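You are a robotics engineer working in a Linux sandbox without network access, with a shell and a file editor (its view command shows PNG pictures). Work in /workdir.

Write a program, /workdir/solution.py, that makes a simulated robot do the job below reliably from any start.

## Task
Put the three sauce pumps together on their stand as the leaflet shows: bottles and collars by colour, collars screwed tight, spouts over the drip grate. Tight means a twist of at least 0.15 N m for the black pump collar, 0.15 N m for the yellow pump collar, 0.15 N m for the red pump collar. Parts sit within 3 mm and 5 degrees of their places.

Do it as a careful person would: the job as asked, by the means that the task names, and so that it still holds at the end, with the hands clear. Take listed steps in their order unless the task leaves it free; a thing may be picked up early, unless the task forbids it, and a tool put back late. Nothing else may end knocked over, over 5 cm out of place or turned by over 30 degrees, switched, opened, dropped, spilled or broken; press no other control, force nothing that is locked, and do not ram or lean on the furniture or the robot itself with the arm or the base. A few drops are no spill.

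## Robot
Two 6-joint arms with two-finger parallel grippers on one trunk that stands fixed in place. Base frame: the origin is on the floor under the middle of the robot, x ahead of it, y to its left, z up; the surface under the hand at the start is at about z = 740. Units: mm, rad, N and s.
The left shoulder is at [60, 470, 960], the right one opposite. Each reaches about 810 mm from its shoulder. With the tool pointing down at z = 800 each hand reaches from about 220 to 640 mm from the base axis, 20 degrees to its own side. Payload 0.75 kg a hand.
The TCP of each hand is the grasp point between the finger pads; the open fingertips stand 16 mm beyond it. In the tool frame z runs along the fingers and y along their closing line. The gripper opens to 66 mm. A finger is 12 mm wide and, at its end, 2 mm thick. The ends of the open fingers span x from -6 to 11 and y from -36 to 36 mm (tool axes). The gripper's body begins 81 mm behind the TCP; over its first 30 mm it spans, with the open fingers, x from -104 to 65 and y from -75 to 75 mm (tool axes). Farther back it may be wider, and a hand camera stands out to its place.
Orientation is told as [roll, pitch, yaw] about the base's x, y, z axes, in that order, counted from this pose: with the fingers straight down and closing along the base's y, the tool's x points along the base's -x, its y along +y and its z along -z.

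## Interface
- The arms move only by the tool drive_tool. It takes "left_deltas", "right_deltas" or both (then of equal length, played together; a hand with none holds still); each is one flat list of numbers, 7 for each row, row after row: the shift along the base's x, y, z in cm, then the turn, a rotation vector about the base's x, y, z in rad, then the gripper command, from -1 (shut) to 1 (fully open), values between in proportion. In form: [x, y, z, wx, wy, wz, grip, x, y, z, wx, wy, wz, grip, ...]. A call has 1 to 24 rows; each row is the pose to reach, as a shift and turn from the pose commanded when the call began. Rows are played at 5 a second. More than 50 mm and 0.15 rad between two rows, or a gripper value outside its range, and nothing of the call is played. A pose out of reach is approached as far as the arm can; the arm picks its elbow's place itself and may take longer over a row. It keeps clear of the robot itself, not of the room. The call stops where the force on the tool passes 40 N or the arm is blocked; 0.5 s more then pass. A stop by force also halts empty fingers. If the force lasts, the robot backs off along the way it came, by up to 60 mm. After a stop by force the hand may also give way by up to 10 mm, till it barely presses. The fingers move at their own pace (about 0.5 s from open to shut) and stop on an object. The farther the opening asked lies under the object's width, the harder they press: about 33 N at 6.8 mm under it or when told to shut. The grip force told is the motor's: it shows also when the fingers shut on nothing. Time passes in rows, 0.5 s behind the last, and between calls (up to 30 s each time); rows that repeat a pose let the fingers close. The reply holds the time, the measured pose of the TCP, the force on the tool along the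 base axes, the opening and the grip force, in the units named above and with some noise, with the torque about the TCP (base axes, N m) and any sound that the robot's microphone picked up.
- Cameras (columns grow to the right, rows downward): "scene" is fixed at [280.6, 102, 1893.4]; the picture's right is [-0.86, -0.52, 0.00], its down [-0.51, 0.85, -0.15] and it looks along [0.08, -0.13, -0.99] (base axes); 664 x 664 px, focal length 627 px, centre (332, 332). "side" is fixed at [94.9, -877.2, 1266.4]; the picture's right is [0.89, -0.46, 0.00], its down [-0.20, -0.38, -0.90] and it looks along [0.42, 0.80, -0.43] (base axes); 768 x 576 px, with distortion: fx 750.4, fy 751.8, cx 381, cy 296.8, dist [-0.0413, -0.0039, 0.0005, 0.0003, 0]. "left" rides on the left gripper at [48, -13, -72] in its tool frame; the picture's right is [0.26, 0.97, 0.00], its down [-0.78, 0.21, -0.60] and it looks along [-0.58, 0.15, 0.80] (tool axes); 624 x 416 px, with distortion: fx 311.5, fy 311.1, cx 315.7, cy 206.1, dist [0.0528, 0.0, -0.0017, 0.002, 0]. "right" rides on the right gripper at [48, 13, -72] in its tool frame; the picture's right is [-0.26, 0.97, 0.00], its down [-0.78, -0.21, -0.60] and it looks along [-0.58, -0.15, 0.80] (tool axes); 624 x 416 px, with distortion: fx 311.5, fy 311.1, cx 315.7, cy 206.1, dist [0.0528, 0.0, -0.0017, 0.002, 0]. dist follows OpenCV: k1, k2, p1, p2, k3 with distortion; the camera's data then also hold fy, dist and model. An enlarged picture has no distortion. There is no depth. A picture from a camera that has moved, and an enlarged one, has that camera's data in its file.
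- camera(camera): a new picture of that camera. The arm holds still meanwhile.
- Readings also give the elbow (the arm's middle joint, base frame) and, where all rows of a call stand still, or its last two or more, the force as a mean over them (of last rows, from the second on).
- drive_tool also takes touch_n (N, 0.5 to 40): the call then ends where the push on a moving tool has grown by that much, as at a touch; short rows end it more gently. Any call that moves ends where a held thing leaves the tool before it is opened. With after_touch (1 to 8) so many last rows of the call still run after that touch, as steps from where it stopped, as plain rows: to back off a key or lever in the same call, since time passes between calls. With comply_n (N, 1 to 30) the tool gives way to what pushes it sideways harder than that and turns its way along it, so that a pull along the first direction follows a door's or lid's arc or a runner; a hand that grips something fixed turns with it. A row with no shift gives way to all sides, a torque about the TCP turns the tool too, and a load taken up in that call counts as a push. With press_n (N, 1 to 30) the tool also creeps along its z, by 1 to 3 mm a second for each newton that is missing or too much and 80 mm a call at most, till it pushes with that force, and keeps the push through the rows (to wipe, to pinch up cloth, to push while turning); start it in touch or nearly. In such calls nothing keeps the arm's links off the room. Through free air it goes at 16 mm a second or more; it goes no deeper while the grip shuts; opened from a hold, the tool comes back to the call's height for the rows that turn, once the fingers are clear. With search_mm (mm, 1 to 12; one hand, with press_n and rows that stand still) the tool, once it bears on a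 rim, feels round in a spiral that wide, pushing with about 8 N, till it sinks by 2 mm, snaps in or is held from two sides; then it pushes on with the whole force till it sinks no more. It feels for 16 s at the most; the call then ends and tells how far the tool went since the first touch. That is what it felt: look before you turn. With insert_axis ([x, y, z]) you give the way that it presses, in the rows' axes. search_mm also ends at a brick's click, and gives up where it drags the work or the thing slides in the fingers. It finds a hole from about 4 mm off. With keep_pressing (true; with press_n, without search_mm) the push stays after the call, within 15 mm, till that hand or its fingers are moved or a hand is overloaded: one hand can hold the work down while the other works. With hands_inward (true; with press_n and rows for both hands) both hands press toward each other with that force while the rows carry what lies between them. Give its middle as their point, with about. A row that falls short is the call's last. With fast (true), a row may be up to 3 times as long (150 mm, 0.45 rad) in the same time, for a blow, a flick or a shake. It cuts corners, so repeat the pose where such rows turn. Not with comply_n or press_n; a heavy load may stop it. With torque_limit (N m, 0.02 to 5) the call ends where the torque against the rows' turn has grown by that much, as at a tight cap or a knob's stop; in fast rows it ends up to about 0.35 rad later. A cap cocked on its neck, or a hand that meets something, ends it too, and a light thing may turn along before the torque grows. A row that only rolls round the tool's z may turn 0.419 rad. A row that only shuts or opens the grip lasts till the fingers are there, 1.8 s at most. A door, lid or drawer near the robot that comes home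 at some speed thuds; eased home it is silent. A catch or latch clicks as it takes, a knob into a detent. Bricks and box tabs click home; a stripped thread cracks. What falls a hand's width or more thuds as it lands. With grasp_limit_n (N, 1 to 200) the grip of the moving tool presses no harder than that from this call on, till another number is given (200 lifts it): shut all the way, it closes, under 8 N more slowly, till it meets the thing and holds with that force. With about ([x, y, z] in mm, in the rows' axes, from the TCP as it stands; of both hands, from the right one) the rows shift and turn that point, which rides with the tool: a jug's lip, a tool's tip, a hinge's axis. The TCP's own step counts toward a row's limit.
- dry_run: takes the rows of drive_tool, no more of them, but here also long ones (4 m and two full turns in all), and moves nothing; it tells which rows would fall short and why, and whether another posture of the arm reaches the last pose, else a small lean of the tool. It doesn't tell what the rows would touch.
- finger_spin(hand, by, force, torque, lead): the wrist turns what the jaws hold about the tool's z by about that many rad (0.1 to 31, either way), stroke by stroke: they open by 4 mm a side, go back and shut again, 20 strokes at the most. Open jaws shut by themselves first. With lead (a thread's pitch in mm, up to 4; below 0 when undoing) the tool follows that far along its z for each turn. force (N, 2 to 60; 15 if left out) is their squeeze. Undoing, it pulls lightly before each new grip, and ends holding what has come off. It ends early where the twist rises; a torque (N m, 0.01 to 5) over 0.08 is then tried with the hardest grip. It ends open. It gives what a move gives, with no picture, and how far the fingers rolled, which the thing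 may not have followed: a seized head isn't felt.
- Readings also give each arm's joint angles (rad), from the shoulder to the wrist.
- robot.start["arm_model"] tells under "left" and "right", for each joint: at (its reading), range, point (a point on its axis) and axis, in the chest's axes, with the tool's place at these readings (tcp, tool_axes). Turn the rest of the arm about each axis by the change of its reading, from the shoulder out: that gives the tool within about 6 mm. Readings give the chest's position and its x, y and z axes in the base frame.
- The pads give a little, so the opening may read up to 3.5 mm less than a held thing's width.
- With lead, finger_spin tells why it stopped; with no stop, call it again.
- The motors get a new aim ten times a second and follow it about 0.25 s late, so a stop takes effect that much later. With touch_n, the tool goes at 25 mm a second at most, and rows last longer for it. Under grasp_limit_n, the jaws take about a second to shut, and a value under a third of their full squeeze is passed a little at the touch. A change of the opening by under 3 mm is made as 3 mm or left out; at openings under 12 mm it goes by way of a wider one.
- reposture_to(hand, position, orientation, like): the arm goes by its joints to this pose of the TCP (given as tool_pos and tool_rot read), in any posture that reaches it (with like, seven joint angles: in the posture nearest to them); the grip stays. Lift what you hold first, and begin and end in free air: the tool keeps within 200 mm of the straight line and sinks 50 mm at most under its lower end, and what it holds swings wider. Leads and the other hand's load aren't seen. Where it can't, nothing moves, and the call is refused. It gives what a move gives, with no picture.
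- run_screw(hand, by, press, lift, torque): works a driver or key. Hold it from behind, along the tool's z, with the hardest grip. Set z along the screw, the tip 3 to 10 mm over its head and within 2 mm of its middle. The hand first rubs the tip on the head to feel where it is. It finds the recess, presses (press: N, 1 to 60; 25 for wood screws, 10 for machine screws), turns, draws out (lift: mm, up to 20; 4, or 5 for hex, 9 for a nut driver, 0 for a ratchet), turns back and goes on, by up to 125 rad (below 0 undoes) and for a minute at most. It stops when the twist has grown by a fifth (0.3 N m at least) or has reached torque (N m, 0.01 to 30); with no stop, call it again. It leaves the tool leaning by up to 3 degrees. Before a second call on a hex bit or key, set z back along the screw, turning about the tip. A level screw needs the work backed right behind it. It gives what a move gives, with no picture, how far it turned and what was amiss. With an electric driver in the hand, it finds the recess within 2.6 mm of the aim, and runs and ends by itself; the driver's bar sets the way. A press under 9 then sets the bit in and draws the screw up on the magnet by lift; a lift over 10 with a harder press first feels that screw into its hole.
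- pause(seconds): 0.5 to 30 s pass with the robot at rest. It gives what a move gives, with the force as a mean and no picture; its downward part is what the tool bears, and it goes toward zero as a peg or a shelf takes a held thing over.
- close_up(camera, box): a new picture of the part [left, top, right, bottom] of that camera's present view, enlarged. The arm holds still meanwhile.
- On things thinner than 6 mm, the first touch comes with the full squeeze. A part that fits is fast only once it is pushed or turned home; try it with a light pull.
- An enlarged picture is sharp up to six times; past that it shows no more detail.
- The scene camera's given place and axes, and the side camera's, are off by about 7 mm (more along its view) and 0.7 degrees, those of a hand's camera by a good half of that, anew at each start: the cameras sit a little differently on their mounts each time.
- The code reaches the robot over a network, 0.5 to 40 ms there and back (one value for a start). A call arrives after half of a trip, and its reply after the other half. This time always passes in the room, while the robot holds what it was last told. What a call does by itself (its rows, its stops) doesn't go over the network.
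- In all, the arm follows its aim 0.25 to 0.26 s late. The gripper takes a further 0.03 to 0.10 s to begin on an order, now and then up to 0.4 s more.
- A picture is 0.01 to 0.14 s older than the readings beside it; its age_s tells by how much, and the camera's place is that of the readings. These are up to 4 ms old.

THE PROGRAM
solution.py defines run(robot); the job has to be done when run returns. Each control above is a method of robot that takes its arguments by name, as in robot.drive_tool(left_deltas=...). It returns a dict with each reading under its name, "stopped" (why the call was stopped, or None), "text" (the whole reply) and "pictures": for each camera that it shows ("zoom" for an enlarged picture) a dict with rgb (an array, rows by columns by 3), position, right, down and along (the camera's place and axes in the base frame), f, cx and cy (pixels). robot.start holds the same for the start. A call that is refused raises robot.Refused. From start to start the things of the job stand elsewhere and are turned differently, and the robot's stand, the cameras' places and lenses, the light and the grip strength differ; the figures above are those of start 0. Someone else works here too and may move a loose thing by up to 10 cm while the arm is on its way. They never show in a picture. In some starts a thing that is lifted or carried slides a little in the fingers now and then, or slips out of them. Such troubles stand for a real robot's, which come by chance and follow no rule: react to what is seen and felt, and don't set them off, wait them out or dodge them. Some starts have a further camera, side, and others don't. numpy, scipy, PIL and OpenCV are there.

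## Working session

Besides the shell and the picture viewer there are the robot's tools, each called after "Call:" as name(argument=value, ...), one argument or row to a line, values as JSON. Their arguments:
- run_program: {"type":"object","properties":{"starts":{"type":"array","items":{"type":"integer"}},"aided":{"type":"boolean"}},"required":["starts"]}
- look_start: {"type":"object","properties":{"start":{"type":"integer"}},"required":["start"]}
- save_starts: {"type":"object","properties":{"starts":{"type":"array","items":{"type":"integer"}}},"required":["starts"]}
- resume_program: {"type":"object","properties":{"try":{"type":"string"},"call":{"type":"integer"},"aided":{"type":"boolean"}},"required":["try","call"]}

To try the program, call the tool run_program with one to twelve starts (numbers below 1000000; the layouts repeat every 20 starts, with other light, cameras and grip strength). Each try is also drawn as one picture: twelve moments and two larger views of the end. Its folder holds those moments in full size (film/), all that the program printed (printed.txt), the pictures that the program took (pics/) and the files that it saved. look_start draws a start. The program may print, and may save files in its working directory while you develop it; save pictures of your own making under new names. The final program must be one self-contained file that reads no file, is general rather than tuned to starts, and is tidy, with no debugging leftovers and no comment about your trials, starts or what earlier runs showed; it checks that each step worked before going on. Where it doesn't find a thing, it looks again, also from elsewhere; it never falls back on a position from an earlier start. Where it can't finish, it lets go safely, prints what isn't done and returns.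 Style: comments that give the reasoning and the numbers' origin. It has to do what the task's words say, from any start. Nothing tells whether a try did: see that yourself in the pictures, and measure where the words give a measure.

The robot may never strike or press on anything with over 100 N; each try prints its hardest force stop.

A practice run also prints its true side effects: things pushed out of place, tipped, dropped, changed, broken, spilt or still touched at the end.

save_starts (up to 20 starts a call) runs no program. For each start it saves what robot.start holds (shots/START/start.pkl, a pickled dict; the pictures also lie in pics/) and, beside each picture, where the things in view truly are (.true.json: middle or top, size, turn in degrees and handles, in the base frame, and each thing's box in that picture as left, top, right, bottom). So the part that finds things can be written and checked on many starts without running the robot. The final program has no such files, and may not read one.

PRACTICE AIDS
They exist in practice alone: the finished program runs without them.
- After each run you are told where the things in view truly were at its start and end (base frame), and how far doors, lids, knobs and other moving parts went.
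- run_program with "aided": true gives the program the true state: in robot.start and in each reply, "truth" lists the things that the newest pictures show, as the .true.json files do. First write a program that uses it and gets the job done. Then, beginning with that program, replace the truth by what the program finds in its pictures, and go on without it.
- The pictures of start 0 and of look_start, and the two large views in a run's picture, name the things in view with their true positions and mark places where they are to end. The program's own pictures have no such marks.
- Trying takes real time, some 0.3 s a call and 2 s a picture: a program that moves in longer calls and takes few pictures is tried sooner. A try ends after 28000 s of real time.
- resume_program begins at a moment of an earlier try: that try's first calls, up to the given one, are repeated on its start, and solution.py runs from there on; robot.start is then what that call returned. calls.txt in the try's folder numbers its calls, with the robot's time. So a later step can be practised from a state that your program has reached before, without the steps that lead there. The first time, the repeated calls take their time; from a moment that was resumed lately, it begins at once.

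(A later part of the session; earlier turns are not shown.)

```bash
cd /workdir; cat src/j_job.py
```

```text
# ---------------------------------------------------------------------------
# Screwing the collars, turning the spouts, and the job as a whole
# ---------------------------------------------------------------------------

ROLL = np.eye(6)[5]
TIGHT = 0.3  # N m as read: the 0.15 asked for, and as much again for the wrist's friction and the noise
STEPS = [(GUTTER, None), (GRATE, None), *itertools.product((BOTTLE, BARREL, SPRING, COLLAR, HEAD), POCKETS)]


def plumb(arm, point, roll, lean=0.0):
    """The posture that has the fingertips about a point, from straight above or pointed outward by so much."""
    R = rotation(np.cross(unit((point - arm.base) * [1, 1, 0]), Z) * lean) @ DOWN
    return np.r_[posture(arm.base, pose(point - R[:, 2] * TIP[2], R))[:5], roll]


class Job(Fitter):
    def nearer_arm(self, point, opening):
        """The arm to turn something there; the other one makes room."""
        arm = min(self.arms.values(), key=lambda arm: norm((point - arm.base_at_stand)[:2]))
        arm.base, arm.opening = arm.base_at_stand, opening
        self.planner.park(self.planner.other(arm))
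        return arm

    # -- the collars ---------------------------------------------------------

    def stroke(self, arm):
        """Roll the wrist through its range, following the thread down. It tells whether the collar
        came tight. Fingers that slip for long walk off the collar, so once the twist rises it goes
        by single rows; wrist, pads and bottle take up one such row with about 0.4 N m."""
        width, rising = arm.width, False
        while arm.q[5] < 2.3:
            step = 0.13 * (ROLL + np.linalg.solve(jacobian(arm.q), np.r_[Z * -PITCH / (2 * np.pi), 0, 0, 0]))
            if rising:
                arm.drive([arm.motors + arm.lag + 0.1 * ROLL] * 3)
            else:
                with contextlib.suppress(Trouble):
                    arm.drive(list(arm.motors + arm.lag + np.arange(1, 11)[:, None] * step), torque_limit=0.15)
            twist = arm.reply[arm.hand + "_torque"][2]
            note("   turn", rising, round(arm.q[5], 2), twist, arm.lag[5:], arm.width, bool(arm.reply["stopped"]))
            if arm.width < width - 2:
                raise Trouble("the fingers slipped off the collar")
            if twist > TIGHT:
                return True
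            rising = bool(arm.reply["stopped"]) or twist > 0.16
        return False

    def screw(self, collar):
        """Screw a collar down that lies on its neck, looking at it before each stroke. One that lies
        cocked is levelled by fingers that close softly along its lean; then it drops onto the thread."""
        seat, hosts = self.world.seat(COLLAR, collar.pump), self.hosts(COLLAR, collar.pump)
        neck, tight, levellings = seat[:3, 3], False, 0
        arm = self.nearer_arm(neck, 54)
        self.planner.travel(arm, plumb(arm, neck + Z * (THREAD + 27), -2.6))
        for _ in range(10):
            pictures = self.pictures_of(collar, [(arm, None)], hosts, neck, neck, 55)
            T, score = self.locate(collar, pictures, *[(guess, [1.2, 1.2, 3], 3.3) for guess in (collar.T, shifted(seat, Z * THREAD))])
            note("check", "collar", round(score, 2), gap(seat, T) * [1, 1, 1, 57, 57, 57])
            if score < 0.25:
                if not collar.turned:
                    collar.lose()
                raise Trouble(f"the {collar.name} is not on its neck")
            collar.T, height, cocked = T, T[2, 3] - neck[2], angle(T[:3, 2], Z) > 0.13
            # A look from above tells the height to a few mm only; the turns that it took count too.
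            if tight and height < (5.5 if collar.turned > 9 else 2.5):
                collar.T, collar.done = seat, True
                return
            levellings += cocked
            if levellings > 2 and not collar.turned:
                collar.loose_at(T)
                raise Trouble(f"the {collar.name} lies cocked on its neck")
            roll = -2.6 + cocked * ((heading(arm.tool[:3, 1]) - heading(T[:3, 2]) + arm.q[5] + 2.6) % np.pi)
            arm.roll(roll)
            arm.close_in(forward(arm.base, plumb(arm, neck + Z * (np.clip(height, 0, THREAD + 3) + 7), roll)), stride=3)
            arm.grip(0, grasp_limit_n=3 if cocked else 17)
            tight = not cocked and 34 < arm.width < 38.2 and self.stroke(arm)
            collar.turned += (arm.q[5] - roll) * (arm.q[5] > roll + 0.1)
            arm.grip(54, grasp_limit_n=200)
            arm.rise(20)
            arm.make_sure()
        raise Trouble(f"the {collar.name} does not screw down")

    # -- the heads -----------------------------------------------------------

    def spout_turn(self, head):
        """The turn that brings a spout over the grate: the short way, unless another head is in that.
        The scene camera finds the cap first, and then the spout on its round about it."""
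        seat = self.world.seat(HEAD, head.pump)
        self.planner.park(*self.arms.values())
        picture = self.scene.picture(apply(seat, Z * 53), 85)
        T = fit(CAP, seat, [picture], freedom([3, 3, 0.1], 0.001))
        T = max((T @ pose(R=rz(a)) for a in np.arange(0, 2 * np.pi, 0.01)), key=lambda each: picture.agreement(SPOUT, each, [(CAP, T)]))
        T = polish(HEAD.shape, T, [picture], freedom([1, 1, 0.1], [0.03, 0.03, 0.02]))
        score, short = picture.agreement(SPOUT, T, [(CAP, T)]), wrap(heading(seat[:3, 0]) - heading(T[:3, 0]))
        note("check", "head", "spout", round(score, 2), round(np.degrees(short), 1))
        show("spout", [picture], [(HEAD.shape, T)])
        if score < 0.25:
            head.lose()
            raise Trouble(f"there is no head on the {head.pump} pump")
        head.T = seat @ pose(R=rz(-short))
        heads = [(part.shape, part.T) for part in self.world.parts if part.fitted and part.kind is HEAD and part is not head]
        free = all(clearance([(head.shape, seat @ pose(R=rz(-a)))], heads, 3) >= 3 for a in np.linspace(0, short, 25)[:-2])
        return short if free or abs(short) < 0.5 else short - np.sign(short) * 2 * np.pi

    def aim_spout(self, head):
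        """The head turns freely, so a light grip on its cap does, and the hand may lean a little where
        the arm would else be stretched."""
        seat, hosts = self.world.seat(HEAD, head.pump), self.hosts(HEAD, head.pump)
        cap = apply(seat, Z * 48)
        for _ in range(6):
            by = np.clip(self.spout_turn(head), -2.5, 2.5)
            if abs(by) < rad(1.8):
                head.done = True
                return
            arm = self.nearer_arm(cap, 50)
            lean = np.clip((norm((cap - arm.base)[:2]) - 550) / 200, 0, 0.13)
            roll = by / 2 + wrap(heading(forward(0, plumb(arm, cap, 0, lean))[:3, 1]) - heading(head.T[:3, 0]) - by / 2, np.pi)
            self.planner.travel(arm, plumb(arm, cap + Z * 22, roll, lean))
            T, score = self.locate(head, self.pictures_of(head, [(arm, None)], hosts, seat[:3, 3], cap, 70), (head.T, [1.2, 1.2, 3], 1.5))
            high = (T - seat)[2, 3] * (score > 0.25)
            arm.close_in(forward(arm.base, plumb(arm, cap + Z * high, roll, lean)), stride=3)
            arm.grip(0, grasp_limit_n=6)
            note("  cap", round(score, 2), round(high, 1), arm.width, round(lean, 2))
            if 23 < arm.width < 28:
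                arm.roll(arm.q[5] - by)
                head.T = turn_about(cap, rz(by)) @ head.T
            arm.grip(50, grasp_limit_n=200)
            arm.rise(25)
        raise Trouble(f"the spout of the {head.pump} pump does not stay over the grate")

    # -- the whole -----------------------------------------------------------

    def open_steps(self):
        parts = [(kind, pump, self.world and self.world.fitted(kind, pump)) for kind, pump in STEPS]
        return [(kind, pump) for kind, pump, part in parts if not (part and part.done)]

    def advance(self, kind, pump):
        """Do what comes next for this place."""
        part, holder = self.world.fitted(kind, pump), next((arm for arm in self.arms.values() if arm.load), None)
        if holder and holder.load.kind is kind and not part:
            self.insert(holder, pump)
        elif holder:
            self.put_aside(holder)
        elif not part:
            if STEPS.index((kind, pump)) <= 2:  # the first bottle ends all drawing
                self.place_stand(final=kind is BOTTLE)
            self.fetch(kind, pump)
        elif kind is COLLAR:
            self.screw(part)
        else:
            self.aim_spout(part)

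    def fit_part(self, kind, pump):
        for _ in range(8):
            if (kind, pump) not in self.open_steps():
                return
            self.advance(*self.open_steps()[0])
        raise Trouble(f"the {kind.name} cannot be brought to its place")

    def free_hands(self, keep):
        """After a mishap: let go of what is fixed or gone, and set a part down unless it is to be kept."""
        for arm in self.arms.values():
            arm.read(self.robot.pause(seconds=0.5))
            if arm.load and arm.width <= EMPTY:
                arm.load.T = arm.carried
                arm.load.lose()
                arm.load = None
            if arm.load and arm.load.kind is STAND:
                self.let_go(arm)
            elif arm.load:
                self.lift(arm)
                if not keep:
                    self.put_aside(arm)
            elif arm.opening < 5:
                arm.grip(min(arm.width + 14, OPEN), grasp_limit_n=200)
                self.draw_back(arm)

    def persist(self, action, *arguments):
        """Try an action again after each mishap. What is held is first kept, then kept while stock
        is taken, and the third time set down to be taken anew."""
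        for attempt in range(16):
            try:
                if self.world:
                    self.planner.mishaps = attempt
                if self.world and attempt:
                    self.free_hands(keep=attempt % 3)
                    if attempt % 3 != 1 or not any(arm.load for arm in self.arms.values()):
                        self.survey()
                return action(*arguments)
            except Exception as error:
                print(f"{action.__name__}: {error}")
                note("TROUBLE", action.__name__, error)
        raise Trouble("it went wrong time after time")

    def review(self):
        """A head may have been turned while its neighbour was fitted."""
        for pump in POCKETS:
            head = self.world.fitted(HEAD, pump)
            if head and abs(self.spout_turn(head)) > rad(2.5):
                head.done = False

    def do(self):
        for action in self.prepare, self.take_stock:
            self.persist(action)
            checkpoint(self, action.__name__)
        for _ in range(3):
            for kind, pump in self.open_steps():
                self.persist(self.fit_part, kind, pump)
                checkpoint(self, f"{kind.name}-{pump}")
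            self.persist(self.review)
            if not self.open_steps():
                return

    def leave(self):
        for attempt in range(3):
                self.free_hands(keep=False)
                return self.planner.park(*self.arms.values())


def run(robot):
    job = Job(robot)
    try:
        job.do()
    except Trouble as trouble:
        print(f"Giving up: {trouble}.")
    job.leave()
    left = [kind.name + f" ({pump} pump)" * bool(pump) for kind, pump in job.open_steps()]
    print("Not done: " + ", ".join(left) if left else "The three pumps are together on their stand.")
```

```bash
cd /workdir; cat src/b_things.py src/d_arm.py
```

```text
# ---------------------------------------------------------------------------
# The things of the job, with the sizes measured in enlarged pictures of them.
# Each has its origin under its middle, and z up as it stands when fitted.
# ---------------------------------------------------------------------------

ROUND = [rz(a) @ Y for a in np.arange(36) * np.pi / 18]  # closing lines across something round


class Kind:
    """symmetry is how often the shape repeats in a turn about z (0: it is round).
    A rest is a direction of the thing that may point up as it lies about; odd rests are rarer.
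    The first rests, flat in number, are those on the bare table.
    A grip is a point, the closing lines through it, the width there, how far the fingertips
    go beyond the point, and a cost. Odd grips only serve to lay a thing down better.
    seat is the height of the fitted thing over the table, mouth how far above that it meets
    the opening that it goes into, and entry how deep it must be in before it is let go.
    The landmark is the part of the shape whose edges are trusted in a close look, the token a
    part that the thing it goes into cannot be mistaken for, and the body what fingers meet."""

    def __init__(self, name, shape, symmetry, rests, odd_rests=(), grips=(), odd_grips=(), flat=1, seat=0.0, mouth=0.0, entry=0.0,
                 landmark=None, token=None, body=None):
        self.name, self.shape, self.symmetry, self.rests, self.odd_rests = name, shape, symmetry, rests, odd_rests
        self.landmark, self.token, self.body = landmark or shape, token or shape, body or shape
        self.grips, self.odd_grips = grips, odd_grips
        self.flat, self.seat, self.mouth, self.entry = flat, seat, mouth, entry

    @functools.cache
    def grasps(self, odd=False):
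        """The tool's poses in the thing's frame, pointed in steps of 10 degrees about each closing
        line, and for each of them the width and the cost. Those are left out in which the
        hand would meet another part of the thing first."""
        poses, numbers, own = [], [], [(self.body, np.eye(4))]
        for point, lines, width, depth, cost in [*self.grips, *self.odd_grips * odd]:
            for a in np.arange(36) * np.pi / 18:
                for y in lines:
                    R = frame(y, Z if abs(y[2]) < 0.9 else Y)[:, [1, 2, 0]] @ ry(a)
                    T = pose(point + R @ (Z * depth - TIP), R)
                    if self.symmetry or lines is not ROUND or y is lines[0]:  # else it is the same all round
                        free = clearance(gripper(T, width + 1), own, 0, -np.inf) >= 0
                    if free:
                        poses.append(T)
                        numbers.append((width, cost))
        return np.array(poses), *np.transpose(numbers)

    def turns(self, free=False):
        """The turns about z that leave it as it is; if free, any."""
        count = 18 if free or not self.symmetry else self.symmetry
        turns = np.array([pose(R=rz(2 * np.pi * k / count)) for k in range(count)])
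        if self.shape.ribbed:  # a spring may also go in end for end
            return np.vstack([turns, turns @ pose(2 * self.shape.middle, rx(np.pi))])
        return turns


def by_rim(radius, z, thickness, depth, cost):
    """Grips all round a disc, with the fingers on its two faces."""
    return [(line * radius + Z * z, [Z, -Z], thickness, depth, cost) for line in ROUND[::2]]


def leaning(*degrees):
    return [ry(rad(d)) @ Z for d in degrees]


POCKETS = {"black": (-85, 28.5), "yellow": (0, 28.5), "red": (85, 28.5)}  # as on the leaflet and the labels
PLATE, BLOCK_TOP, GUTTER_Y, NECK_TOP = 6.0, 34.0, -43.5, 108.0
PITCH, THREAD = 3.0, 6.0  # a collar laid on its neck goes down 6 mm in two turns

# The plate and the gutter's frame are bright metal, whose highlights shift their edges.
_block = slab(PLATE, BLOCK_TOP, (128, 37), 5, (0, 28.5))
_pockets = [ring(BLOCK_TOP, 4.7, (28, 28), at) for at in POCKETS.values()]
_frame = [block((-114.5, 114.5), (GUTTER_Y + 19 * s, GUTTER_Y + 21.5 * s), (PLATE, 10)) for s in (1, -1)]
_frame += [block((112 * s, 114.5 * s), (GUTTER_Y - 19, GUTTER_Y + 19), (PLATE, 10)) for s in (1, -1)]
_walls = [block((-128, 128), ys, (PLATE, BLOCK_TOP)) for ys in ((-8.5, 0.5), (56.5, 65.5))]
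_walls += [block(xs, (0, 57), (PLATE, BLOCK_TOP)) for xs in ((-128, -113), (-57, -28), (28, 57), (113, 128))]
_plate = block((-130, 130), (-67, 67), (0, PLATE))
STAND = Kind("stand", Shape([_plate, _block, *_frame], _pockets), 1, [Z],
             grips=[((x, y, z), [X, -X], 29, 4, (z - 24) / 10 + abs(y - 28.5) / 50)
                    for x in (-42.5, 42.5) for y in (17, 28.5, 40) for z in (24, 28)],
             landmark=Shape([_block], _pockets), body=Shape([_plate, *_walls, *_frame]))

# The gutter's long edges fit anywhere along its length; only its ends tell where it is.
_gutter = functools.partial(Shape, [np.vstack([ring(0, 2, (110.1, 17.1)), slab(1, 16, (111, 18), 3), ring(17, 2, (110.1, 17.1))])],
                            [ring(17, 1.5, (108.4, 15.4))], blur=0.4)
GUTTER = Kind("gutter", _gutter(), 2, [Z], [Y],
              [((0, 0, 13), [Y, -Y], 36, 3.5, 0)],
              [((x, 0, z), lines, width, 2.5, 0.5 + abs(x) / 50) for x in (-35, 0, 35)
               for z, lines, width in ((13, [Y, -Y], 36), (4, [Y, -Y], 36), (8.5, [Z, -Z], 17))],
              seat=PLATE, mouth=4, entry=3.5, landmark=_gutter(sides=0.3), token=_gutter(sides=0))

_knob, _holes = slab(3, 21, (12, 4), 1.2), [ring(3, 6, at=(28 * k, 0)) for k in (-3, -2, -1, 1, 2, 3)]
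GRATE = Kind("grate", Shape([slab(0, 3, (107, 14), 3), _knob], _holes), 2, [Z], [(0, 0.87, -0.5), (0, 0.42, 0.9)],
             [((0, 0, 13), [Y, -Y], 10, 5, 0)], [((0, 0, 14), [X, -X], 24, 3, 0.5)],
             seat=PLATE + 12, mouth=5, entry=3, token=Shape([_knob], _holes))

BOTTLE = Kind("bottle", Shape(
    [np.vstack([ring(0, 6.5, (25, 25)), slab(2.5, 81.5, (27.5, 27.5), 8), ring(84.5, 8, (22, 22))]),
     lathe((82, 14.5), (102, 14.5))], [ring(102, 10.75)]), 4, [Z, X],
    [rz(a) @ up for up in leaning(10) for a in np.arange(8) * np.pi / 4] + leaning(84, 96),
    [((0, 0, 68), [X, Y, -X, -Y], 55, 6, 0), ((0, 0, 94), ROUND, 29, 5, 0.6)],
    [((0, 0, z), [X, Y, -X, -Y], 55, 4, 0.5) for z in (30, 50, 74)], flat=2, seat=PLATE, mouth=28, entry=12)

_flange, _bore = lathe((90, 13.5), (93, 13.5)), [ring(93, 6.65)]
FLANGE = Shape([_flange], _bore)
BARREL = Kind("barrel", Shape([lathe((0, 4), (50, 4)), lathe((50, 4), (56, 10), (90, 10)), _flange], _bore),
              0, leaning(86, 0, 55, 120), leaning(25, 40, 70, 103, 135, 150, 180),
              [((0, 0, z), ROUND, 20, 4.5, (76 - z) / 30) for z in (66, 71, 76)] + [((0, 0, 91.5), ROUND, 27, 7, 0.5)],
              [((0, 0, z), ROUND, 8, 2, 0.5 + (42 - z) / 40) for z in (15, 30, 42)] + [((0, 0, z), ROUND, 20, 1.5, 0.5) for z in (61, 72)]
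              + by_rim(12.5, 91.5, 3, 1.3, 2),
              seat=NECK_TOP - 90, mouth=90, entry=55)

SPRING = Kind("spring", Shape([lathe((0, 4.5), (0.5, 5.5), (1.5, 6), (20.5, 6), (21.5, 5.5), (22, 4.5))], ribbed=True), 0, [Z, X],
              leaning(45), [((0, 0, z), ROUND, 12, depth, cost) for z in (5.5, 16.5) for depth, cost in ((3.5, 0), (1, 0.4))],
              [((0, 0, 11), [Z, -Z], 22, 2, 0.5), ((0, 0, 11), ROUND, 12, 1, 0.3)], flat=2, seat=NECK_TOP + 3 - 33, mouth=33, entry=5,
              landmark=Shape([lathe((0, 5.4), (0.6, 6), (21.4, 6), (22, 5.4))], [ring(0, 4.7), ring(22, 4.7)], blur=0.3))

COLLAR = Kind("collar", Shape([lathe((0, 18.6), (17, 18.6)), lathe((17, 9.7), (24, 9.7))],
                              [ring(24, 6.5), ring(0, 15)]), 0, [Z], [X, -Z, *leaning(15)],
              [((0, 0, 10), ROUND, 37.2, 5, 0)], [((0, 0, 21), ROUND, 19.4, 2, 0.5)], seat=NECK_TOP + 3 - 14, mouth=14, entry=7)

# The spout points along -y, as it does on the stand.
_stem, _cap = lathe((0, 4.8), (1.2, 6), (45.3, 6)), lathe((45.3, 11.8), (46.5, 13), (58.8, 13), (60, 11.8))
_spout = [rod((0, -10, 52.3), (0, -62, 52.3), 3.4), rod((0, -62, 52.3), (0, -69.4, 43.4), 3.4)]
CAP, SPOUT = Shape([_cap], blur=0.25), Shape(_spout, blur=0.25)
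HEAD = Kind("head", Shape([_stem, _cap, *_spout], blur=0.25), 1, [(1, 0.15, 0.15), (-1, 0.15, 0.15), Z],
            [d for d in itertools.product((-1, 0, 1), repeat=3) if any(d)],
            [((0, 0, 53), [rz(rad(a)) @ x for a in (0, -15, 15, -30, 30) for x in (X, -X)], 26, 5, 0)]
            + [((0, 0, z), ROUND, 12, 3.5, 0.3 + (34 - z) / 30) for z in (22, 26, 30, 34)]
            + [((0, y, 52.3), [rx(np.pi / 2) @ line for line in ROUND], 6.8, 3, 0.9) for y in (-28, -42)],
            by_rim(10, 52.6, 14.7, 2.5, 0.7),
            flat=2, seat=SPRING.seat + 22, mouth=21, entry=6)

LONG = GUTTER, GRATE

BOARD = Kind("board", Shape([slab(0, 8, (160, 135), 14.5)]), 2, [Z])

_rails = ((90, 15, 38, 4.3), (20, 15, 30, 6.4), (-109, 12.5, 12, 6.4))  # x, half width, top, holes' radius
RACK = Kind("rack", Shape(
    [slab(0, 8, (160, 135), 14.5)] + [block((x - w, x + w), (-115, 115), (8, top)) for x, w, top, _ in _rails],
    [ring(top, r, at=(x, y)) for x, _, top, r in _rails for y in (-85, 0, 85)]), 1, [Z])

# An A3 sheet that leans back at 60 degrees on a prop; the origin is the middle of its foot.
LEAFLET = Kind("leaflet", Shape([np.vstack([block((0, 220), (-220, 220), [0]), block([149], (-220, 220), [257])])]), 1, [Z])


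# ---------------------------------------------------------------------------
# Moving an arm
# ---------------------------------------------------------------------------

OPEN, EMPTY = 66.0, 0.6  # the widest opening, and the most that fingers shut on nothing read
TRACE = []


class Arm:
    """One arm. Poses given to it and told by it are true ones: the calibration supplies the
    offsets between the motors' readings and the links, and the place of the hand's camera.
    What error is left is put down to the shoulder's place, and corrected at each close look."""

    def __init__(self, robot, hand):
        self.robot, self.hand = robot, hand
        self.base = self.base_at_stand = SHOULDER[hand]
        self.offsets = np.zeros(6)
        self.read(robot.start)
        self.lag = np.zeros(6)  # command minus reading, joint by joint,
        self.sure = 0           # and for how many more calls that may be trusted
        self.way = np.zeros(6)  # the side to which each joint's play is taken up
        self.opening = OPEN     # the opening asked for
        self.load = None        # the thing in the fingers,
        self.grasp = None       # the tool's pose in its frame,
        self.held = 0.0         # and the opening read on it
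        self.lens = Picture.of(robot.start["pictures"][hand], told_pose(robot.start["pictures"][hand]))
        self.told_mount = inverse(forward(self.base, self.motors)) @ self.lens.T
        self.mount = self.told_mount
        self.aim = np.zeros(6), np.eye(3)  # a posture, and the turn that its last picture needed

    def read(self, reply):
        """The tool's place is told more finely than the joints, so the two are merged."""
        hand = self.hand
        q = np.array(reply[hand + "_joint angles"], float)[[0, 1, 3, 4, 5, 6]] * MIRROR[hand]
        told = pose(reply[hand + "_tool_pos"], Rotation.from_euler("xyz", reply[hand + "_tool_rot"]).as_matrix() @ DOWN)
        self.motors = self.motors_for(told, q)
        self.width = reply[hand + "_width"]
        self.reply = reply

    def motors_for(self, told, q):
        weight = np.r_[[10.0] * 3, [1000.0] * 3]  # one over the steps of 0.1 mm and 1 mrad
        A = np.vstack([jacobian(q) * weight[:, None], 300 * np.eye(6)])
        b = np.r_[gap(forward(SHOULDER[self.hand], q), told) * weight, np.zeros(6)]
        return q + np.linalg.lstsq(A, b, rcond=None)[0]

    @property
    def q(self):
        return self.motors + self.offsets

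    @property
    def tool(self):
        return forward(self.base, self.q)

    @property
    def carried(self):
        return self.tool @ inverse(self.grasp)

    def body(self, q=None, opening=None):
        """The shapes and poses of the forearm, the gripper and its load."""
        forearm, tool = links(self.base, self.q if q is None else q)
        load = [(self.load.shape, tool @ inverse(self.grasp))] if self.load else []
        return [(ARM_TUBE, forearm), *gripper(tool, self.width if opening is None else opening), *load]

    def play(self, q):
        """By how much the command leads a joint that has moved backward and forward, as measured
        with small steps in many postures. The shoulder's share grows with the reach that it bears."""
        reach = norm(apply(forward(0, q), Z * -100)[:2])
        return np.array([[-3, -5 - 0.081 * reach, -12.5, -2, -4, -2.5], [3, 5.5 - 0.0195 * reach, 0, 2.5, 1, 3]]) / 1000

    def commands(self, path):
        """The motor commands that take the links through these joint vectors. A row that taking
        up the play would make too long (50 mm, 0.15 rad) is split."""
        lag, before, out = self.lag, self.q, [self.motors + self.lag]
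        for q in path:
            back, ahead = self.play(q)
            # A step of under 1.5 mrad does not call for all of the play to be taken up.
            share = np.clip(np.abs(q - before) / 0.0015, 0, 1) ** 2
            lag = lag + share * (np.where(q > before, ahead, back) - lag)
            command, before = q - self.offsets + lag, q
            step = gap(forward(0, out[-1]), forward(0, command))
            out += list(np.linspace(out[-1], command, 2 + int(max(norm(step[:3]) / 47, norm(step[3:]) / 0.14)))[1:])
        return out[1:]

    def rows(self, commands):
        start = forward(0, self.motors + self.lag)
        steps = [gap(start, forward(0, q)) for q in commands]
        return [float(v) for step in steps for v in (*step[:3] / 10, *step[3:], np.clip(2 * self.opening / OPEN - 1, -1, 1))]

    def played(self, reply, last_command):
        """Book a call. Where it ended early, the command rests about where the arm does."""
        self.read(reply)
        if reply["stopped"] or "out of reach" in reply["text"] or np.abs(last_command - self.motors).max() > 0.15:
            self.lag, self.sure = np.zeros(6), 0
        else:
            self.lag, self.sure = last_command - self.motors, max(self.sure - 1, 0)

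    def make_sure(self):
        """Rows count from the command, which no reading tells, and so their small errors add up.
        A move to a given pose fixes it. In free air only."""
        if not self.sure:
            command = self.motors + self.lag
            told = forward(SHOULDER[self.hand], command)
            with contextlib.suppress(self.robot.Refused):
                reply = self.robot.reposture_to(hand=self.hand, position=told[:3, 3].tolist(),
                                                orientation=Rotation.from_matrix(told[:3, :3] @ DOWN).as_euler("xyz").tolist(),
                                                like=np.insert(self.motors * MIRROR[self.hand], 2, 0).tolist())
                self.sure = 30
                note("  resync", self.hand, np.subtract(reply[self.hand + "_tool_pos"], self.reply[self.hand + "_tool_pos"]), self.lag * 1000)
                self.played(reply, command)

    def drive(self, commands, opening=None, **options):
        """Play motor commands in calls of up to 24 rows."""
        self.opening = self.opening if opening is None else opening
        for first in range(0, len(commands), 24):
            part = commands[first:first + 24]
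            reply = self.robot.drive_tool(**{self.hand + "_deltas": self.rows(part)}, **options)
            self.played(reply, part[-1])
            self.heed(reply)

    def heed(self, reply):
        if self.load and self.width < self.held - 2.5:
            self.held = self.width
            raise Trouble(f"the {self.load.name} has slipped: the fingers are at {self.width} mm")
        if reply["stopped"] or "out of reach" in reply["text"]:
            raise Trouble(reply["stopped"] or f"the {self.hand} arm fell short")

    def spaced(self, corners, pace=1.0):
        """Joint vectors along these corners, spaced for rows: at most 38 mm and 0.11 rad, which
        leaves room under the limits for the play to be taken up, and with shorter steps at both
        ends so that the soft arm does not swing."""
        dense = [self.q]
        for q in corners:
            dense += list(np.linspace(dense[-1], q, 2 + int(np.abs(q - dense[-1]).max() / 0.1))[1:])
        tools = [forward(0, q) for q in dense]
        length = [0.0]
        for i in range(1, len(dense)):
            step = gap(tools[i - 1], tools[i])
            length.append(length[-1] + 1e-9 + max(norm(step[:3]) / 38, norm(step[3:]) / 0.11,
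                                                  np.abs(dense[i] - dense[i - 1]).max() / 0.22) / pace)
        total = length[-1]
        if total < 0.4:
            return [dense[-1]]
        middle = np.linspace(0, total, 1 + int(np.ceil(total)))
        at = np.r_[middle[1] * 0.35, middle[1:-1], total - middle[1] * 0.35, total]
        return list(np.column_stack([np.interp(at, length, column) for column in np.transpose(dense)]))

    def follow(self, corners, pace=1.0, opening=None, **options):
        path = [self.q, *self.spaced(corners, pace)]
        self.way = np.sign(path[-1] - path[-2]) * (np.abs(path[-1] - path[-2]) > 0.001)
        self.drive(self.commands(path[1:]), opening, **options)

    def line(self, T, start=None):
        """Joint vectors along the straight way to T; None where the arm cannot follow it."""
        q = self.q if start is None else start
        origin = forward(self.base, q)
        step = gap(origin, T)
        count = 1 + int(max(norm(step[:3]) / 15, norm(step[3:]) / 0.1))
        path = []
        for i in range(1, count + 1):
            before, q = q, posture_near(self.base, nudged(origin, step * i / count), q)
            if not workable(q, -0.03) or np.abs(q - before).max() > 0.6:
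                return None
            path.append(q)
        return path

    def straight(self, T, pace=1.0, opening=None, **options):
        path = self.line(T)
        if path is None:
            raise Trouble(f"the {self.hand} arm cannot go straight to {np.round(T[:3, 3])}")
        self.follow(path, pace, opening, **options)

    def nudge(self, step, rows=1):
        """Move the command by a small step, leaving the play as it is taken up."""
        command = self.motors + self.lag
        self.drive(self.reached(0, [nudged(forward(0, command), step * k / rows) for k in range(1, rows + 1)], command))

    def wiggle(self, shifts):
        """Go through these small shifts from where the tool is, a row for each."""
        self.way = np.zeros(6)
        self.drive(self.commands(self.reached(self.base, [shifted(self.tool, shift) for shift in shifts], self.q)))

    def reached(self, base, tools, like):
        path = posture_near(base, np.array(tools), like)
        if np.isnan(path).any():
            raise Trouble(f"the {self.hand} arm is at the end of its reach")
        return list(path)

    def relax(self):
        """Put the command in the middle of the play. The arm stays where it is; but at the play's
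        edge it would press on, and would sag by a centimetre as soon as it was shaken."""
        self.way = np.zeros(6)
        self.drive([self.motors + self.play(self.q).mean(0)])

    def rise(self, height):
        """Up by the shoulder alone, which the arm can do even at the end of its reach."""
        self.follow([self.q - np.eye(6)[1] * height / norm((self.tool[:3, 3] - self.base)[:2])], pace=0.4)

    def roll(self, to):
        """Turn the last joint alone, for which a row may be 0.419 rad long."""
        command, by = self.motors + self.lag, to - self.q[5]
        self.drive([command + np.eye(6)[5] * a for a in np.linspace(0, by, 2 + int(abs(by) / 0.4))[1:]])

    @property
    def pressing(self):
        """How far (mm) the command leads the tool beyond the joints' play; each mm presses with about 2 N."""
        return jacobian(self.q)[:3] @ (self.lag - np.clip(self.lag, *self.play(self.q)))

    @property
    def borne(self):
        return self.reply[self.hand + "_wrist_force"][2]

    def inch(self, shift, point, way, stride):
        """A small step of a point of the tool: this shift, and a stride along the way. Turning
        the shoulder or the elbow back jolts the tool, so the stride is varied to avoid that.
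        A joint that must turn back has most of its play taken up first."""
        weight = np.r_[1, 1, 1, 100, 100, 100]
        J = jacobian(self.q, point) * weight[:, None]
        strides = stride * np.array([1, 1.3, 0.7, 1.6, 2])
        steps = (shift + np.outer(strides, np.r_[way, 0, 0, 0])) * weight @ np.linalg.solve(J.T @ J + 10 * np.eye(6), J.T).T
        turnings = (np.sign(steps) != self.way) & (np.abs(steps) * norm(J, axis=0) > 0.2)
        best = (turnings @ [0, 3, 1, 0, 0, 0]).argmin()
        step, turning, (back, ahead) = steps[best], turnings[best], self.play(self.q)
        change = step + turning * 0.85 * (np.where(step > 0, ahead, back) - self.lag)
        self.way = np.where(turning, np.sign(step), self.way)
        rows = 1 + int(norm(J @ change) / 12)
        self.drive(list(self.motors + self.lag + np.linspace(0, 1, rows + 1)[1:, None] * change))

    def close_in(self, T, point=(0, 0, 0), way=-Z, stride=2.5, touch=0.0):
        """Inch along a way till the tool is at T, steering a point of it onto the line that leads there.
        Each call is carried out to about 0.4 mm, anew every time, so only part of a miss is corrected.
        It ends early where something holds the tool back, and tells how far was left to go. The play
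        is uncertain by 4 mm, so that is heeded sooner in the last stretch (touch), where it is expected.
        Near its base the arm is stiff, and the force tells sooner; friction reads as up to 7 N of it."""
        limit = 7 + np.clip(self.pressing @ way, 0, 8)
        for step in range(60):
            miss = gap(self.tool @ pose(point), T @ pose(point))
            left = miss[:3] @ way
            TRACE.append(np.r_[-miss, self.q, self.lag, self.way, self.borne, self.pressing @ way])
            if left < 0.7 or self.pressing @ way > (3 if left < touch else limit) or (step and self.borne > 14):
                break
            aside, turn = miss[:3] - left * way, miss[3:] * np.clip(norm(miss[3:]) / 0.015, 0, 0.7)
            self.inch(np.r_[aside * np.clip(norm(aside) / 1.5, 0.5, 0.85), turn], point, way, min(left, stride))
        return left

    def grip(self, opening, **options):
        self.drive([self.motors + self.lag], opening, **options)

    def picture(self, centre=None, half=None):
        """The hand camera's whole view, or an enlargement that shows half (mm) about a point."""
        self.lens.T = self.tool @ self.mount
        shot = self.robot.close_up(camera=self.hand, box=self.lens.box(centre, half))["pictures"]["zoom"]
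        # The arm creeps a little between calls; the picture's own pose tells where it was.
        motors = self.motors_for(told_pose(shot) @ inverse(self.told_mount), self.motors)
        self.lag, self.motors = self.lag + self.motors - motors, motors
        picture = Picture.of(shot, self.tool @ self.mount, fingers(self.tool, self.width))
        picture.motors, picture.hand = motors, self.hand
        return picture


def follow_together(moves):
    """Both arms go through their joint vectors at once; moves maps each arm to its corners."""
    plans = {arm: arm.commands(arm.spaced(corners)) for arm, corners in moves.items()}
    count = max(map(len, plans.values())) + 1
    plans = {arm: plan + plan[-1:] * (count - len(plan)) for arm, plan in plans.items()}
    for first in range(0, count, 24):
        parts = {arm: plan[first:first + 24] for arm, plan in plans.items()}
        reply = next(iter(moves)).robot.drive_tool(**{arm.hand + "_deltas": arm.rows(part) for arm, part in parts.items()})
        for arm, part in parts.items():
            arm.played(reply, part[-1])
        for arm in parts:
            arm.heed(reply)


def parked(hand):
    """Folded and turned outward, where the arm hides nothing on the table from the scene camera."""
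    return np.array([1.3 * SIDE[hand], -0.4, 1.95, 0.0, 1.59, 0.0])
```

```bash
cd /workdir; cat src/f_world.py
```

```text
# ---------------------------------------------------------------------------
# What lies where, as the scene camera shows it
# ---------------------------------------------------------------------------

# Rectangles of the table (lowest and highest x, y). A thing is first sought on the side on which
# it is laid out, or near where it was last seen, and then everywhere.
EVERYWHERE = np.array([[220.0, -600.0], [860.0, 640.0]])
MIDDLE, LEFT, RIGHT = np.array([[[340, -140], [640, 200]], [[270, 60], [830, 580]], [[240, -520], [800, 40]]], float)
BARE = np.array([[20.0, -585.0], [520.0, 640.0]])  # where things may be set down, from the middle of the table's front edge
FLOOR = Shape([block((-200, 1), (-900, 900), (-1, 0))])  # what shows beyond the table's front edge


class Thing:
    def __init__(self, kind, tint, zone):
        self.kind, self.shape, self.zone = kind, kind.shape, zone
        self.colour = tint if kind in (BOTTLE, COLLAR) else None  # the pump that it is made for
        self.tint = "dull" if (kind, tint) == (COLLAR, "black") else tint
        self.name = f"{tint} {kind.name}" if self.colour else kind.name
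        self.T = None       # its pose; None while it is not found
        self.lost = False   # its pose is in doubt, and kept only to steer clear of
        self.guesses = []   # other poses that the picture would allow
        self.score = 0.0    # how well the scene camera's picture fits; 0 if the pose is not from there
        self.pump = None    # the colour of the pump that it is part of
        self.fitted = False
        self.done = False   # a fitted collar is yet to be screwed down, and a head to be turned
        self.turned = 0.0   # by how much it has been screwed

    @property
    def middle(self):
        return apply(self.T, self.shape.middle)

    def lose(self):
        """It is to be sought anew, first within the 10 cm or so that it may have been moved."""
        self.zone = np.clip(self.middle[:2] + [[-130], [130]], *EVERYWHERE)
        self.lost, self.fitted, self.done = True, False, False

    def loose_at(self, T):
        self.T, self.guesses, self.score, self.fitted, self.done = T, [T], 0.0, False, False


def levelled(kind, T):
    """A lying round thing's turn about its own axis is chosen so that its x is level."""
    level = np.cross(Z, T[:3, 2])
    return T if kind.symmetry or norm(level) < 0.3 else pose(T[:3, 3], frame(T[:3, 2], level))


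@contextlib.contextmanager
def supposing(thing, T):
    """For planning: as if a thing lay at T, or with None, were gone."""
    real, thing.T = thing.T, T
    try:
        yield
    finally:
        thing.T = real


class World:
    def __init__(self, scene, leaflet):
        self.scene = scene
        self.leaflet, self.stand = Thing(LEAFLET, "any", None), Thing(STAND, "any", MIDDLE)
        self.rack, self.board = Thing(RACK, "wood", RIGHT), Thing(BOARD, "wood", LEFT)
        self.leaflet.T = leaflet
        self.parts = [Thing(GUTTER, "black", LEFT), Thing(GRATE, "grey", LEFT),
                      *[Thing(kind, colour, LEFT) for kind in (BOTTLE, COLLAR) for colour in POCKETS],
                      *[Thing(kind, tint, RIGHT) for kind, tint in ((BARREL, "grey"), (HEAD, "any"), (SPRING, "any")) for _ in POCKETS]]
        self.things = [self.leaflet, self.stand, self.rack, self.board, *self.parts]
        self.view = None   # the table as the last survey showed it,
        self.stood = None  # and the stand's pose then
        self.front = None  # a pose on the table's front edge, with x onto the table
        self.doubted = []  # kinds and places at which a close look has not found them

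    def shapes(self, *but):
        return [(thing.shape, thing.T) for thing in self.things if thing.T is not None and thing not in but]

    def fitted(self, kind, pump=None):
        return next((part for part in self.parts if part.fitted and part.kind is kind and part.pump == pump), None)

    def seat(self, kind, pump):
        return self.stand.T @ pose([*POCKETS.get(pump, (0, GUTTER_Y)), kind.seat])

    def doubts(self, kind, point):
        return sum(each is kind and norm((place - point)[:2]) < 12 for each, place in self.doubted)

    def in_sight(self, point):
        surveyed = np.all((point[..., :2] > EVERYWHERE[0] + 25) & (point[..., :2] < EVERYWHERE[1] - 25), -1)
        return surveyed & self.scene.whole.inside(self.scene.whole.pixels(point), 45)

    def in_rack(self, T):
        """Whether a thing stands in one of the rack's holes, which go down to its board."""
        if self.rack.T is None or abs(T[2, 2]) < 0.98:
            return False
        holes = apply(self.rack.T, [(x, y, 0) for x, *_ in _rails for y in (-85, 0, 85)])
        return norm((holes - T[:3, 3])[:, :2], axis=1).min() < 9

    def rested(self, thing, T, eye):
        """One picture does not tell the height: T slid along the line of sight to the lowest
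        place where the thing is clear of the table and of what is fixed on it."""
        ray = apply(T, thing.shape.middle) - eye
        ray = ray / ray[2]
        T = shifted(T, ray * (TABLE - lowest(thing.shape, T)))
        if thing not in self.parts:
            return T
        if thing.kind in (BARREL, HEAD, SPRING) and self.in_rack(T):
            return shifted(T, ray * 8)
        fixed = self.shapes(self.leaflet, *[part for part in self.parts if not part.fitted])
        for lift in range(0, 170, 2):
            there = shifted(T, ray * lift)
            depth = -clearance([(thing.shape, there)], fixed, 0)
            # What cuts a little into a wall lies beside it, not on top of it.
            if depth < 1.2 or (depth < 4 and any(clearance([(thing.shape, shifted(there, 3 * way))], fixed, 0) > -1.2
                                                 for way in (X, Y, -X, -Y))):
                return there
        return T

    def judged(self, view, thing, T):
        """How well a pose explains the picture's edges and colours; 0.35 and more is good."""
        part = view.around(apply(T, thing.shape.middle), thing.shape.radius + 8)
        off_colour = 1 - part.tinted(thing.tint, part.pixels(apply(T, thing.shape.core))).mean()
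        return part.evidence(thing.shape, T, self.shapes(thing)) - 0.4 * off_colour

    def refined(self, view, thing, T):
        tilt = 0.001 if thing not in self.parts else 0.02 if thing.shape.radius > 100 else 0.18
        spread = freedom([2.5, 2.5, 0.01], [tilt, tilt, min(4 / thing.shape.radius, 0.6)])
        return self.rested(thing, fit(thing.shape, self.rested(thing, T, view.eye), [view], spread, self.shapes(thing)), view.eye)

    def find_front(self, view):
        """The table's front edge: the first straight line before the boards with a step in colour along
        most of its length. (The joints of the floor's tiles make stronger ones farther out.)"""
        boards = np.array([thing.T[:3, 3] for thing in (self.board, self.rack)])
        turns = heading(boards[0] - boards[1]) - np.pi / 2 + np.arange(-0.15, 0.15, 0.005)
        lines = np.array([[pose(boards.mean(0) - rz(a) @ X * out, rz(a)) for a in turns] for out in range(170, 260, 2)])
        sides = block((-2.5, 2.5), np.arange(-440, 440, 10), [0]).reshape(2, -1, 3)
        u, v = np.clip(view.pixels([apply(T, sides) for T in np.concatenate(lines)]), 0, view.size - 1).astype(int).T
        colours = np.log(view.rgb[v, u] + 25.0)
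        steps = np.percentile(norm(colours[:, 0] - colours[:, 1], axis=-1), 30, axis=0).reshape(len(lines), -1)
        first = np.argmax(steps.max(1) > min(0.17, steps.max() / 2))
        self.front = np.concatenate(lines[first:first + 4])[steps[first:first + 4].argmax()]

    def account(self, views):
        """Tell the views which edges belong to what has been found, or to the floor."""
        for view in views:
            view.known = self.shapes(self.leaflet, *self.parts)
            view.covered = self.shapes(self.stand, self.rack, self.board) + [(FLOOR, self.front)] * (self.front is not None) + view.blockers

    def spots(self, view, thing, zone, rests):
        """The likeliest places in a rectangle, best first."""
        counts = np.ceil((zone[1] - zone[0]) / (300 if thing.shape.radius > 60 else 200)).astype(int)
        cell, found = (zone[1] - zone[0]) / counts, []
        for index in np.ndindex(*counts):
            found += spot(view, thing.kind, thing.tint, rests, zone[0] + cell * np.add(index, 0.5), cell.max() / 2, 6)
        return [T for _, T in sorted(found, key=lambda f: -f[0])]

    def fresh(self, view, thing, poses):
        """Those of the poses that are not on a thing found, a place doubted twice, or one just given."""
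        places = []
        for T in poses:
            middle, core = apply(T, thing.shape.middle), apply(T, thing.shape.core)
            if self.doubts(thing.kind, middle) < 2 and all(norm((middle - place)[:2]) > 12 for place in places):
                beneath = view.on_plane(view.pixels(core), Z * (TABLE - 20))
                if hidden(beneath, view.eye, view.covered).mean() < 0.3:
                    places.append(middle)
                    yield T

    def find(self, views, things, zone, rests, enough):
        """Give these like things the best places in the zone, one after the other."""
        fine, rough = views[0], views[int(things[0].shape.radius > 60)]
        self.account(views)
        spots = self.spots(rough, things[0], zone, rests)
        for thing in things:
            kind = thing.kind
            guesses = [self.refined(fine, thing, T) for T in itertools.islice(self.fresh(fine, thing, spots), 3)]
            scores = [self.judged(fine, thing, T) for T in guesses]
            if max(scores, default=0) < 0.6 * enough:
                return
            guesses, scores = [guesses[np.argmax(scores)]], [max(scores)]
            if thing in self.parts:
                # The place is sure sooner than the way it lies, so the other ways are tried there.
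                ways = spot(rough, kind, thing.tint, [*kind.rests, *kind.odd_rests * int(scores[0] < 0.55)],
                            apply(guesses[0], kind.shape.middle)[:2], min(0.6 * kind.shape.radius + 4, 36), 1)
                guesses += [self.refined(fine, thing, T) for _, T in sorted(ways, key=lambda f: -f[0])[:5]]
                scores += [self.judged(fine, thing, T) for T in guesses[1:]]
            if max(scores) < enough:
                return
            thing.score, thing.guesses = max(scores), [guesses[k] for k in np.argsort(scores)[::-1] if scores[k] > 0.6 * max(scores)]
            thing.T = levelled(kind, thing.guesses[0])
            if self.front is None and self.board.T is not None and self.rack.T is not None:
                self.find_front(views[1])
            self.account(views)

    def seek(self, views, things):
        for everywhere, odd, enough in ((False, False, 0.3), (False, True, 0.25), (True, False, 0.3), (True, True, 0.2)):
            for _, group in itertools.groupby(things, lambda thing: (thing.kind, thing.tint)):
                lost = [thing for thing in group if thing.T is None]
                if lost:
                    zones, kind = np.vstack([thing.zone for thing in lost]), lost[0].kind
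                    self.find(views, lost, EVERYWHERE if everywhere else np.array([zones.min(0), zones.max(0)]),
                              [*kind.rests, *kind.odd_rests * odd], enough if kind.odd_rests else 0.2)

    def low_middle(self, thing):
        """A wrong way of lying makes the scene camera put a thing too high; this is halfway down from there."""
        eye = self.scene.whole.eye
        return thing.middle - (eye - thing.middle) / (eye - thing.middle)[2] * (lowest(thing.shape, thing.T) - TABLE) / 2

    def identify(self, thing, pictures, others):
        """How well, and in which pose, a loose thing fits close pictures from different sides. Besides
        the scene camera's guesses, all its ways of lying are tried in each picture. Lying flat on
        its support is the favoured explanation; any other must explain a seventh more."""
        kind, shape, fits = thing.kind, thing.shape, []
        starts = [(T, self.scene.whole.eye) for T in thing.guesses]
        for picture in pictures:
            place = picture.on_plane(picture.pixels(self.low_middle(thing)), Z * (TABLE + shape.half.min() + 5))[:2]
            view = from_above([picture], place - shape.radius - 80, place + shape.radius + 80, 2.0 if shape.radius < 60 else 1.0)
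            ways = sorted(spot(view, kind, "any", [*kind.rests, *kind.odd_rests], place, 20 + min(shape.radius / 2, 20), 1), key=lambda way: -way[0])
            starts += [(self.rested(thing, T, picture.eye), picture.eye) for _, T in ways[:5]]
        for guess, eye in starts:
            # A guess is least sure along the line of sight that it comes from.
            loose = looseness(kind, guess, 0, 4 if shape.radius > 100 else 6, 0.3)
            loose[:3, :3] = frame(apply(guess, shape.middle) - eye, X) * [3.5, 3.5, 6]
            flat = freedom([3.5, 3.5, 1.5], [0.003, 0.003, min(5 / shape.radius, 0.3)])
            for spread, favour in [(loose, 0.87), (flat, 1.0)][:1 + (np.abs(guess[2, :3]).max() > 0.999)]:
                score, T = matched(kind, guess, pictures, spread, others)
                fits.append((favour * score, T, spread, favour))
        twins = [part.middle for part in self.parts if part.fitted and part.kind is kind]
        fits = [(f[0] * all(norm(apply(f[1], shape.middle) - twin) > 12 for twin in twins), *f[1:]) for f in fits]
        # The best few are fitted once more, with the edges that show in their new poses.
        for _, guess, spread, favour in sorted((f for f in fits if f[0] > 0), key=lambda f: -f[0])[:4]:
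            score, T = matched(kind, guess, pictures, spread * 0.6, others)
            fits.append((favour * score, T, spread, favour))
        note("  identify", np.sort([f[0] for f in fits])[::-1][:8])
        return max(fits, key=lambda f: f[0])[:2]

    def tie(self, thing, T):
        """The shift that puts a pose, as a hand's camera found it, where the scene camera last showed
        the thing, and at rest; and how well it fits there."""
        spread = freedom([3, 3, 0.01], 0.001)
        there = self.rested(thing, fit(thing.shape, T, [self.view], spread, self.shapes(thing)), self.view.eye)
        return apply(there, thing.shape.middle) - apply(T, thing.shape.middle), self.judged(self.view, thing, there)

    def survey(self, pictures, but=()):
        """Check that each thing is where it was, and seek those that are not."""
        views = [from_above(pictures, EVERYWHERE[0] - 30, EVERYWHERE[1] + 30, scale) for scale in (2.0, 1.0)]
        self.view = views[0]
        loose = [thing for thing in (self.rack, self.board, *self.parts) if not thing.fitted and thing not in but]
        for thing in loose:
            if thing.T is not None and thing.score and self.judged(views[0], thing, thing.guesses[0]) < 0.7 * thing.score:
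                thing.lose()
        for thing in self.things:
            thing.T, thing.lost = None if thing.lost else thing.T, False
        self.follow_stand(views)
        self.seek(views, loose)

    def follow_stand(self, views):
        """What is fitted goes along with it."""
        stand, riders = self.stand, {part: part.T for part in self.parts if part.fitted}
        T = None if stand.T is None else self.refined(views[0], stand, stand.T)
        if T is None or self.judged(views[0], stand, T) < 0.25:
            for thing in (stand, *riders):
                thing.T = None
            self.seek(views, [stand])
            T = stand.T
        # Seen between the bottles, its place is less sure than it was; 2 mm count as no change.
        stand.T = self.stood if T is None or (riders and norm(gap(self.stood, T) * [1, 1, 1, 0, 0, 130]) < 2) else T
        for part, before in riders.items():
            part.T = stand.T @ inverse(self.stood) @ before
        self.stood = stand.T
        if T is None:
            raise Trouble("the stand is not in sight")
```

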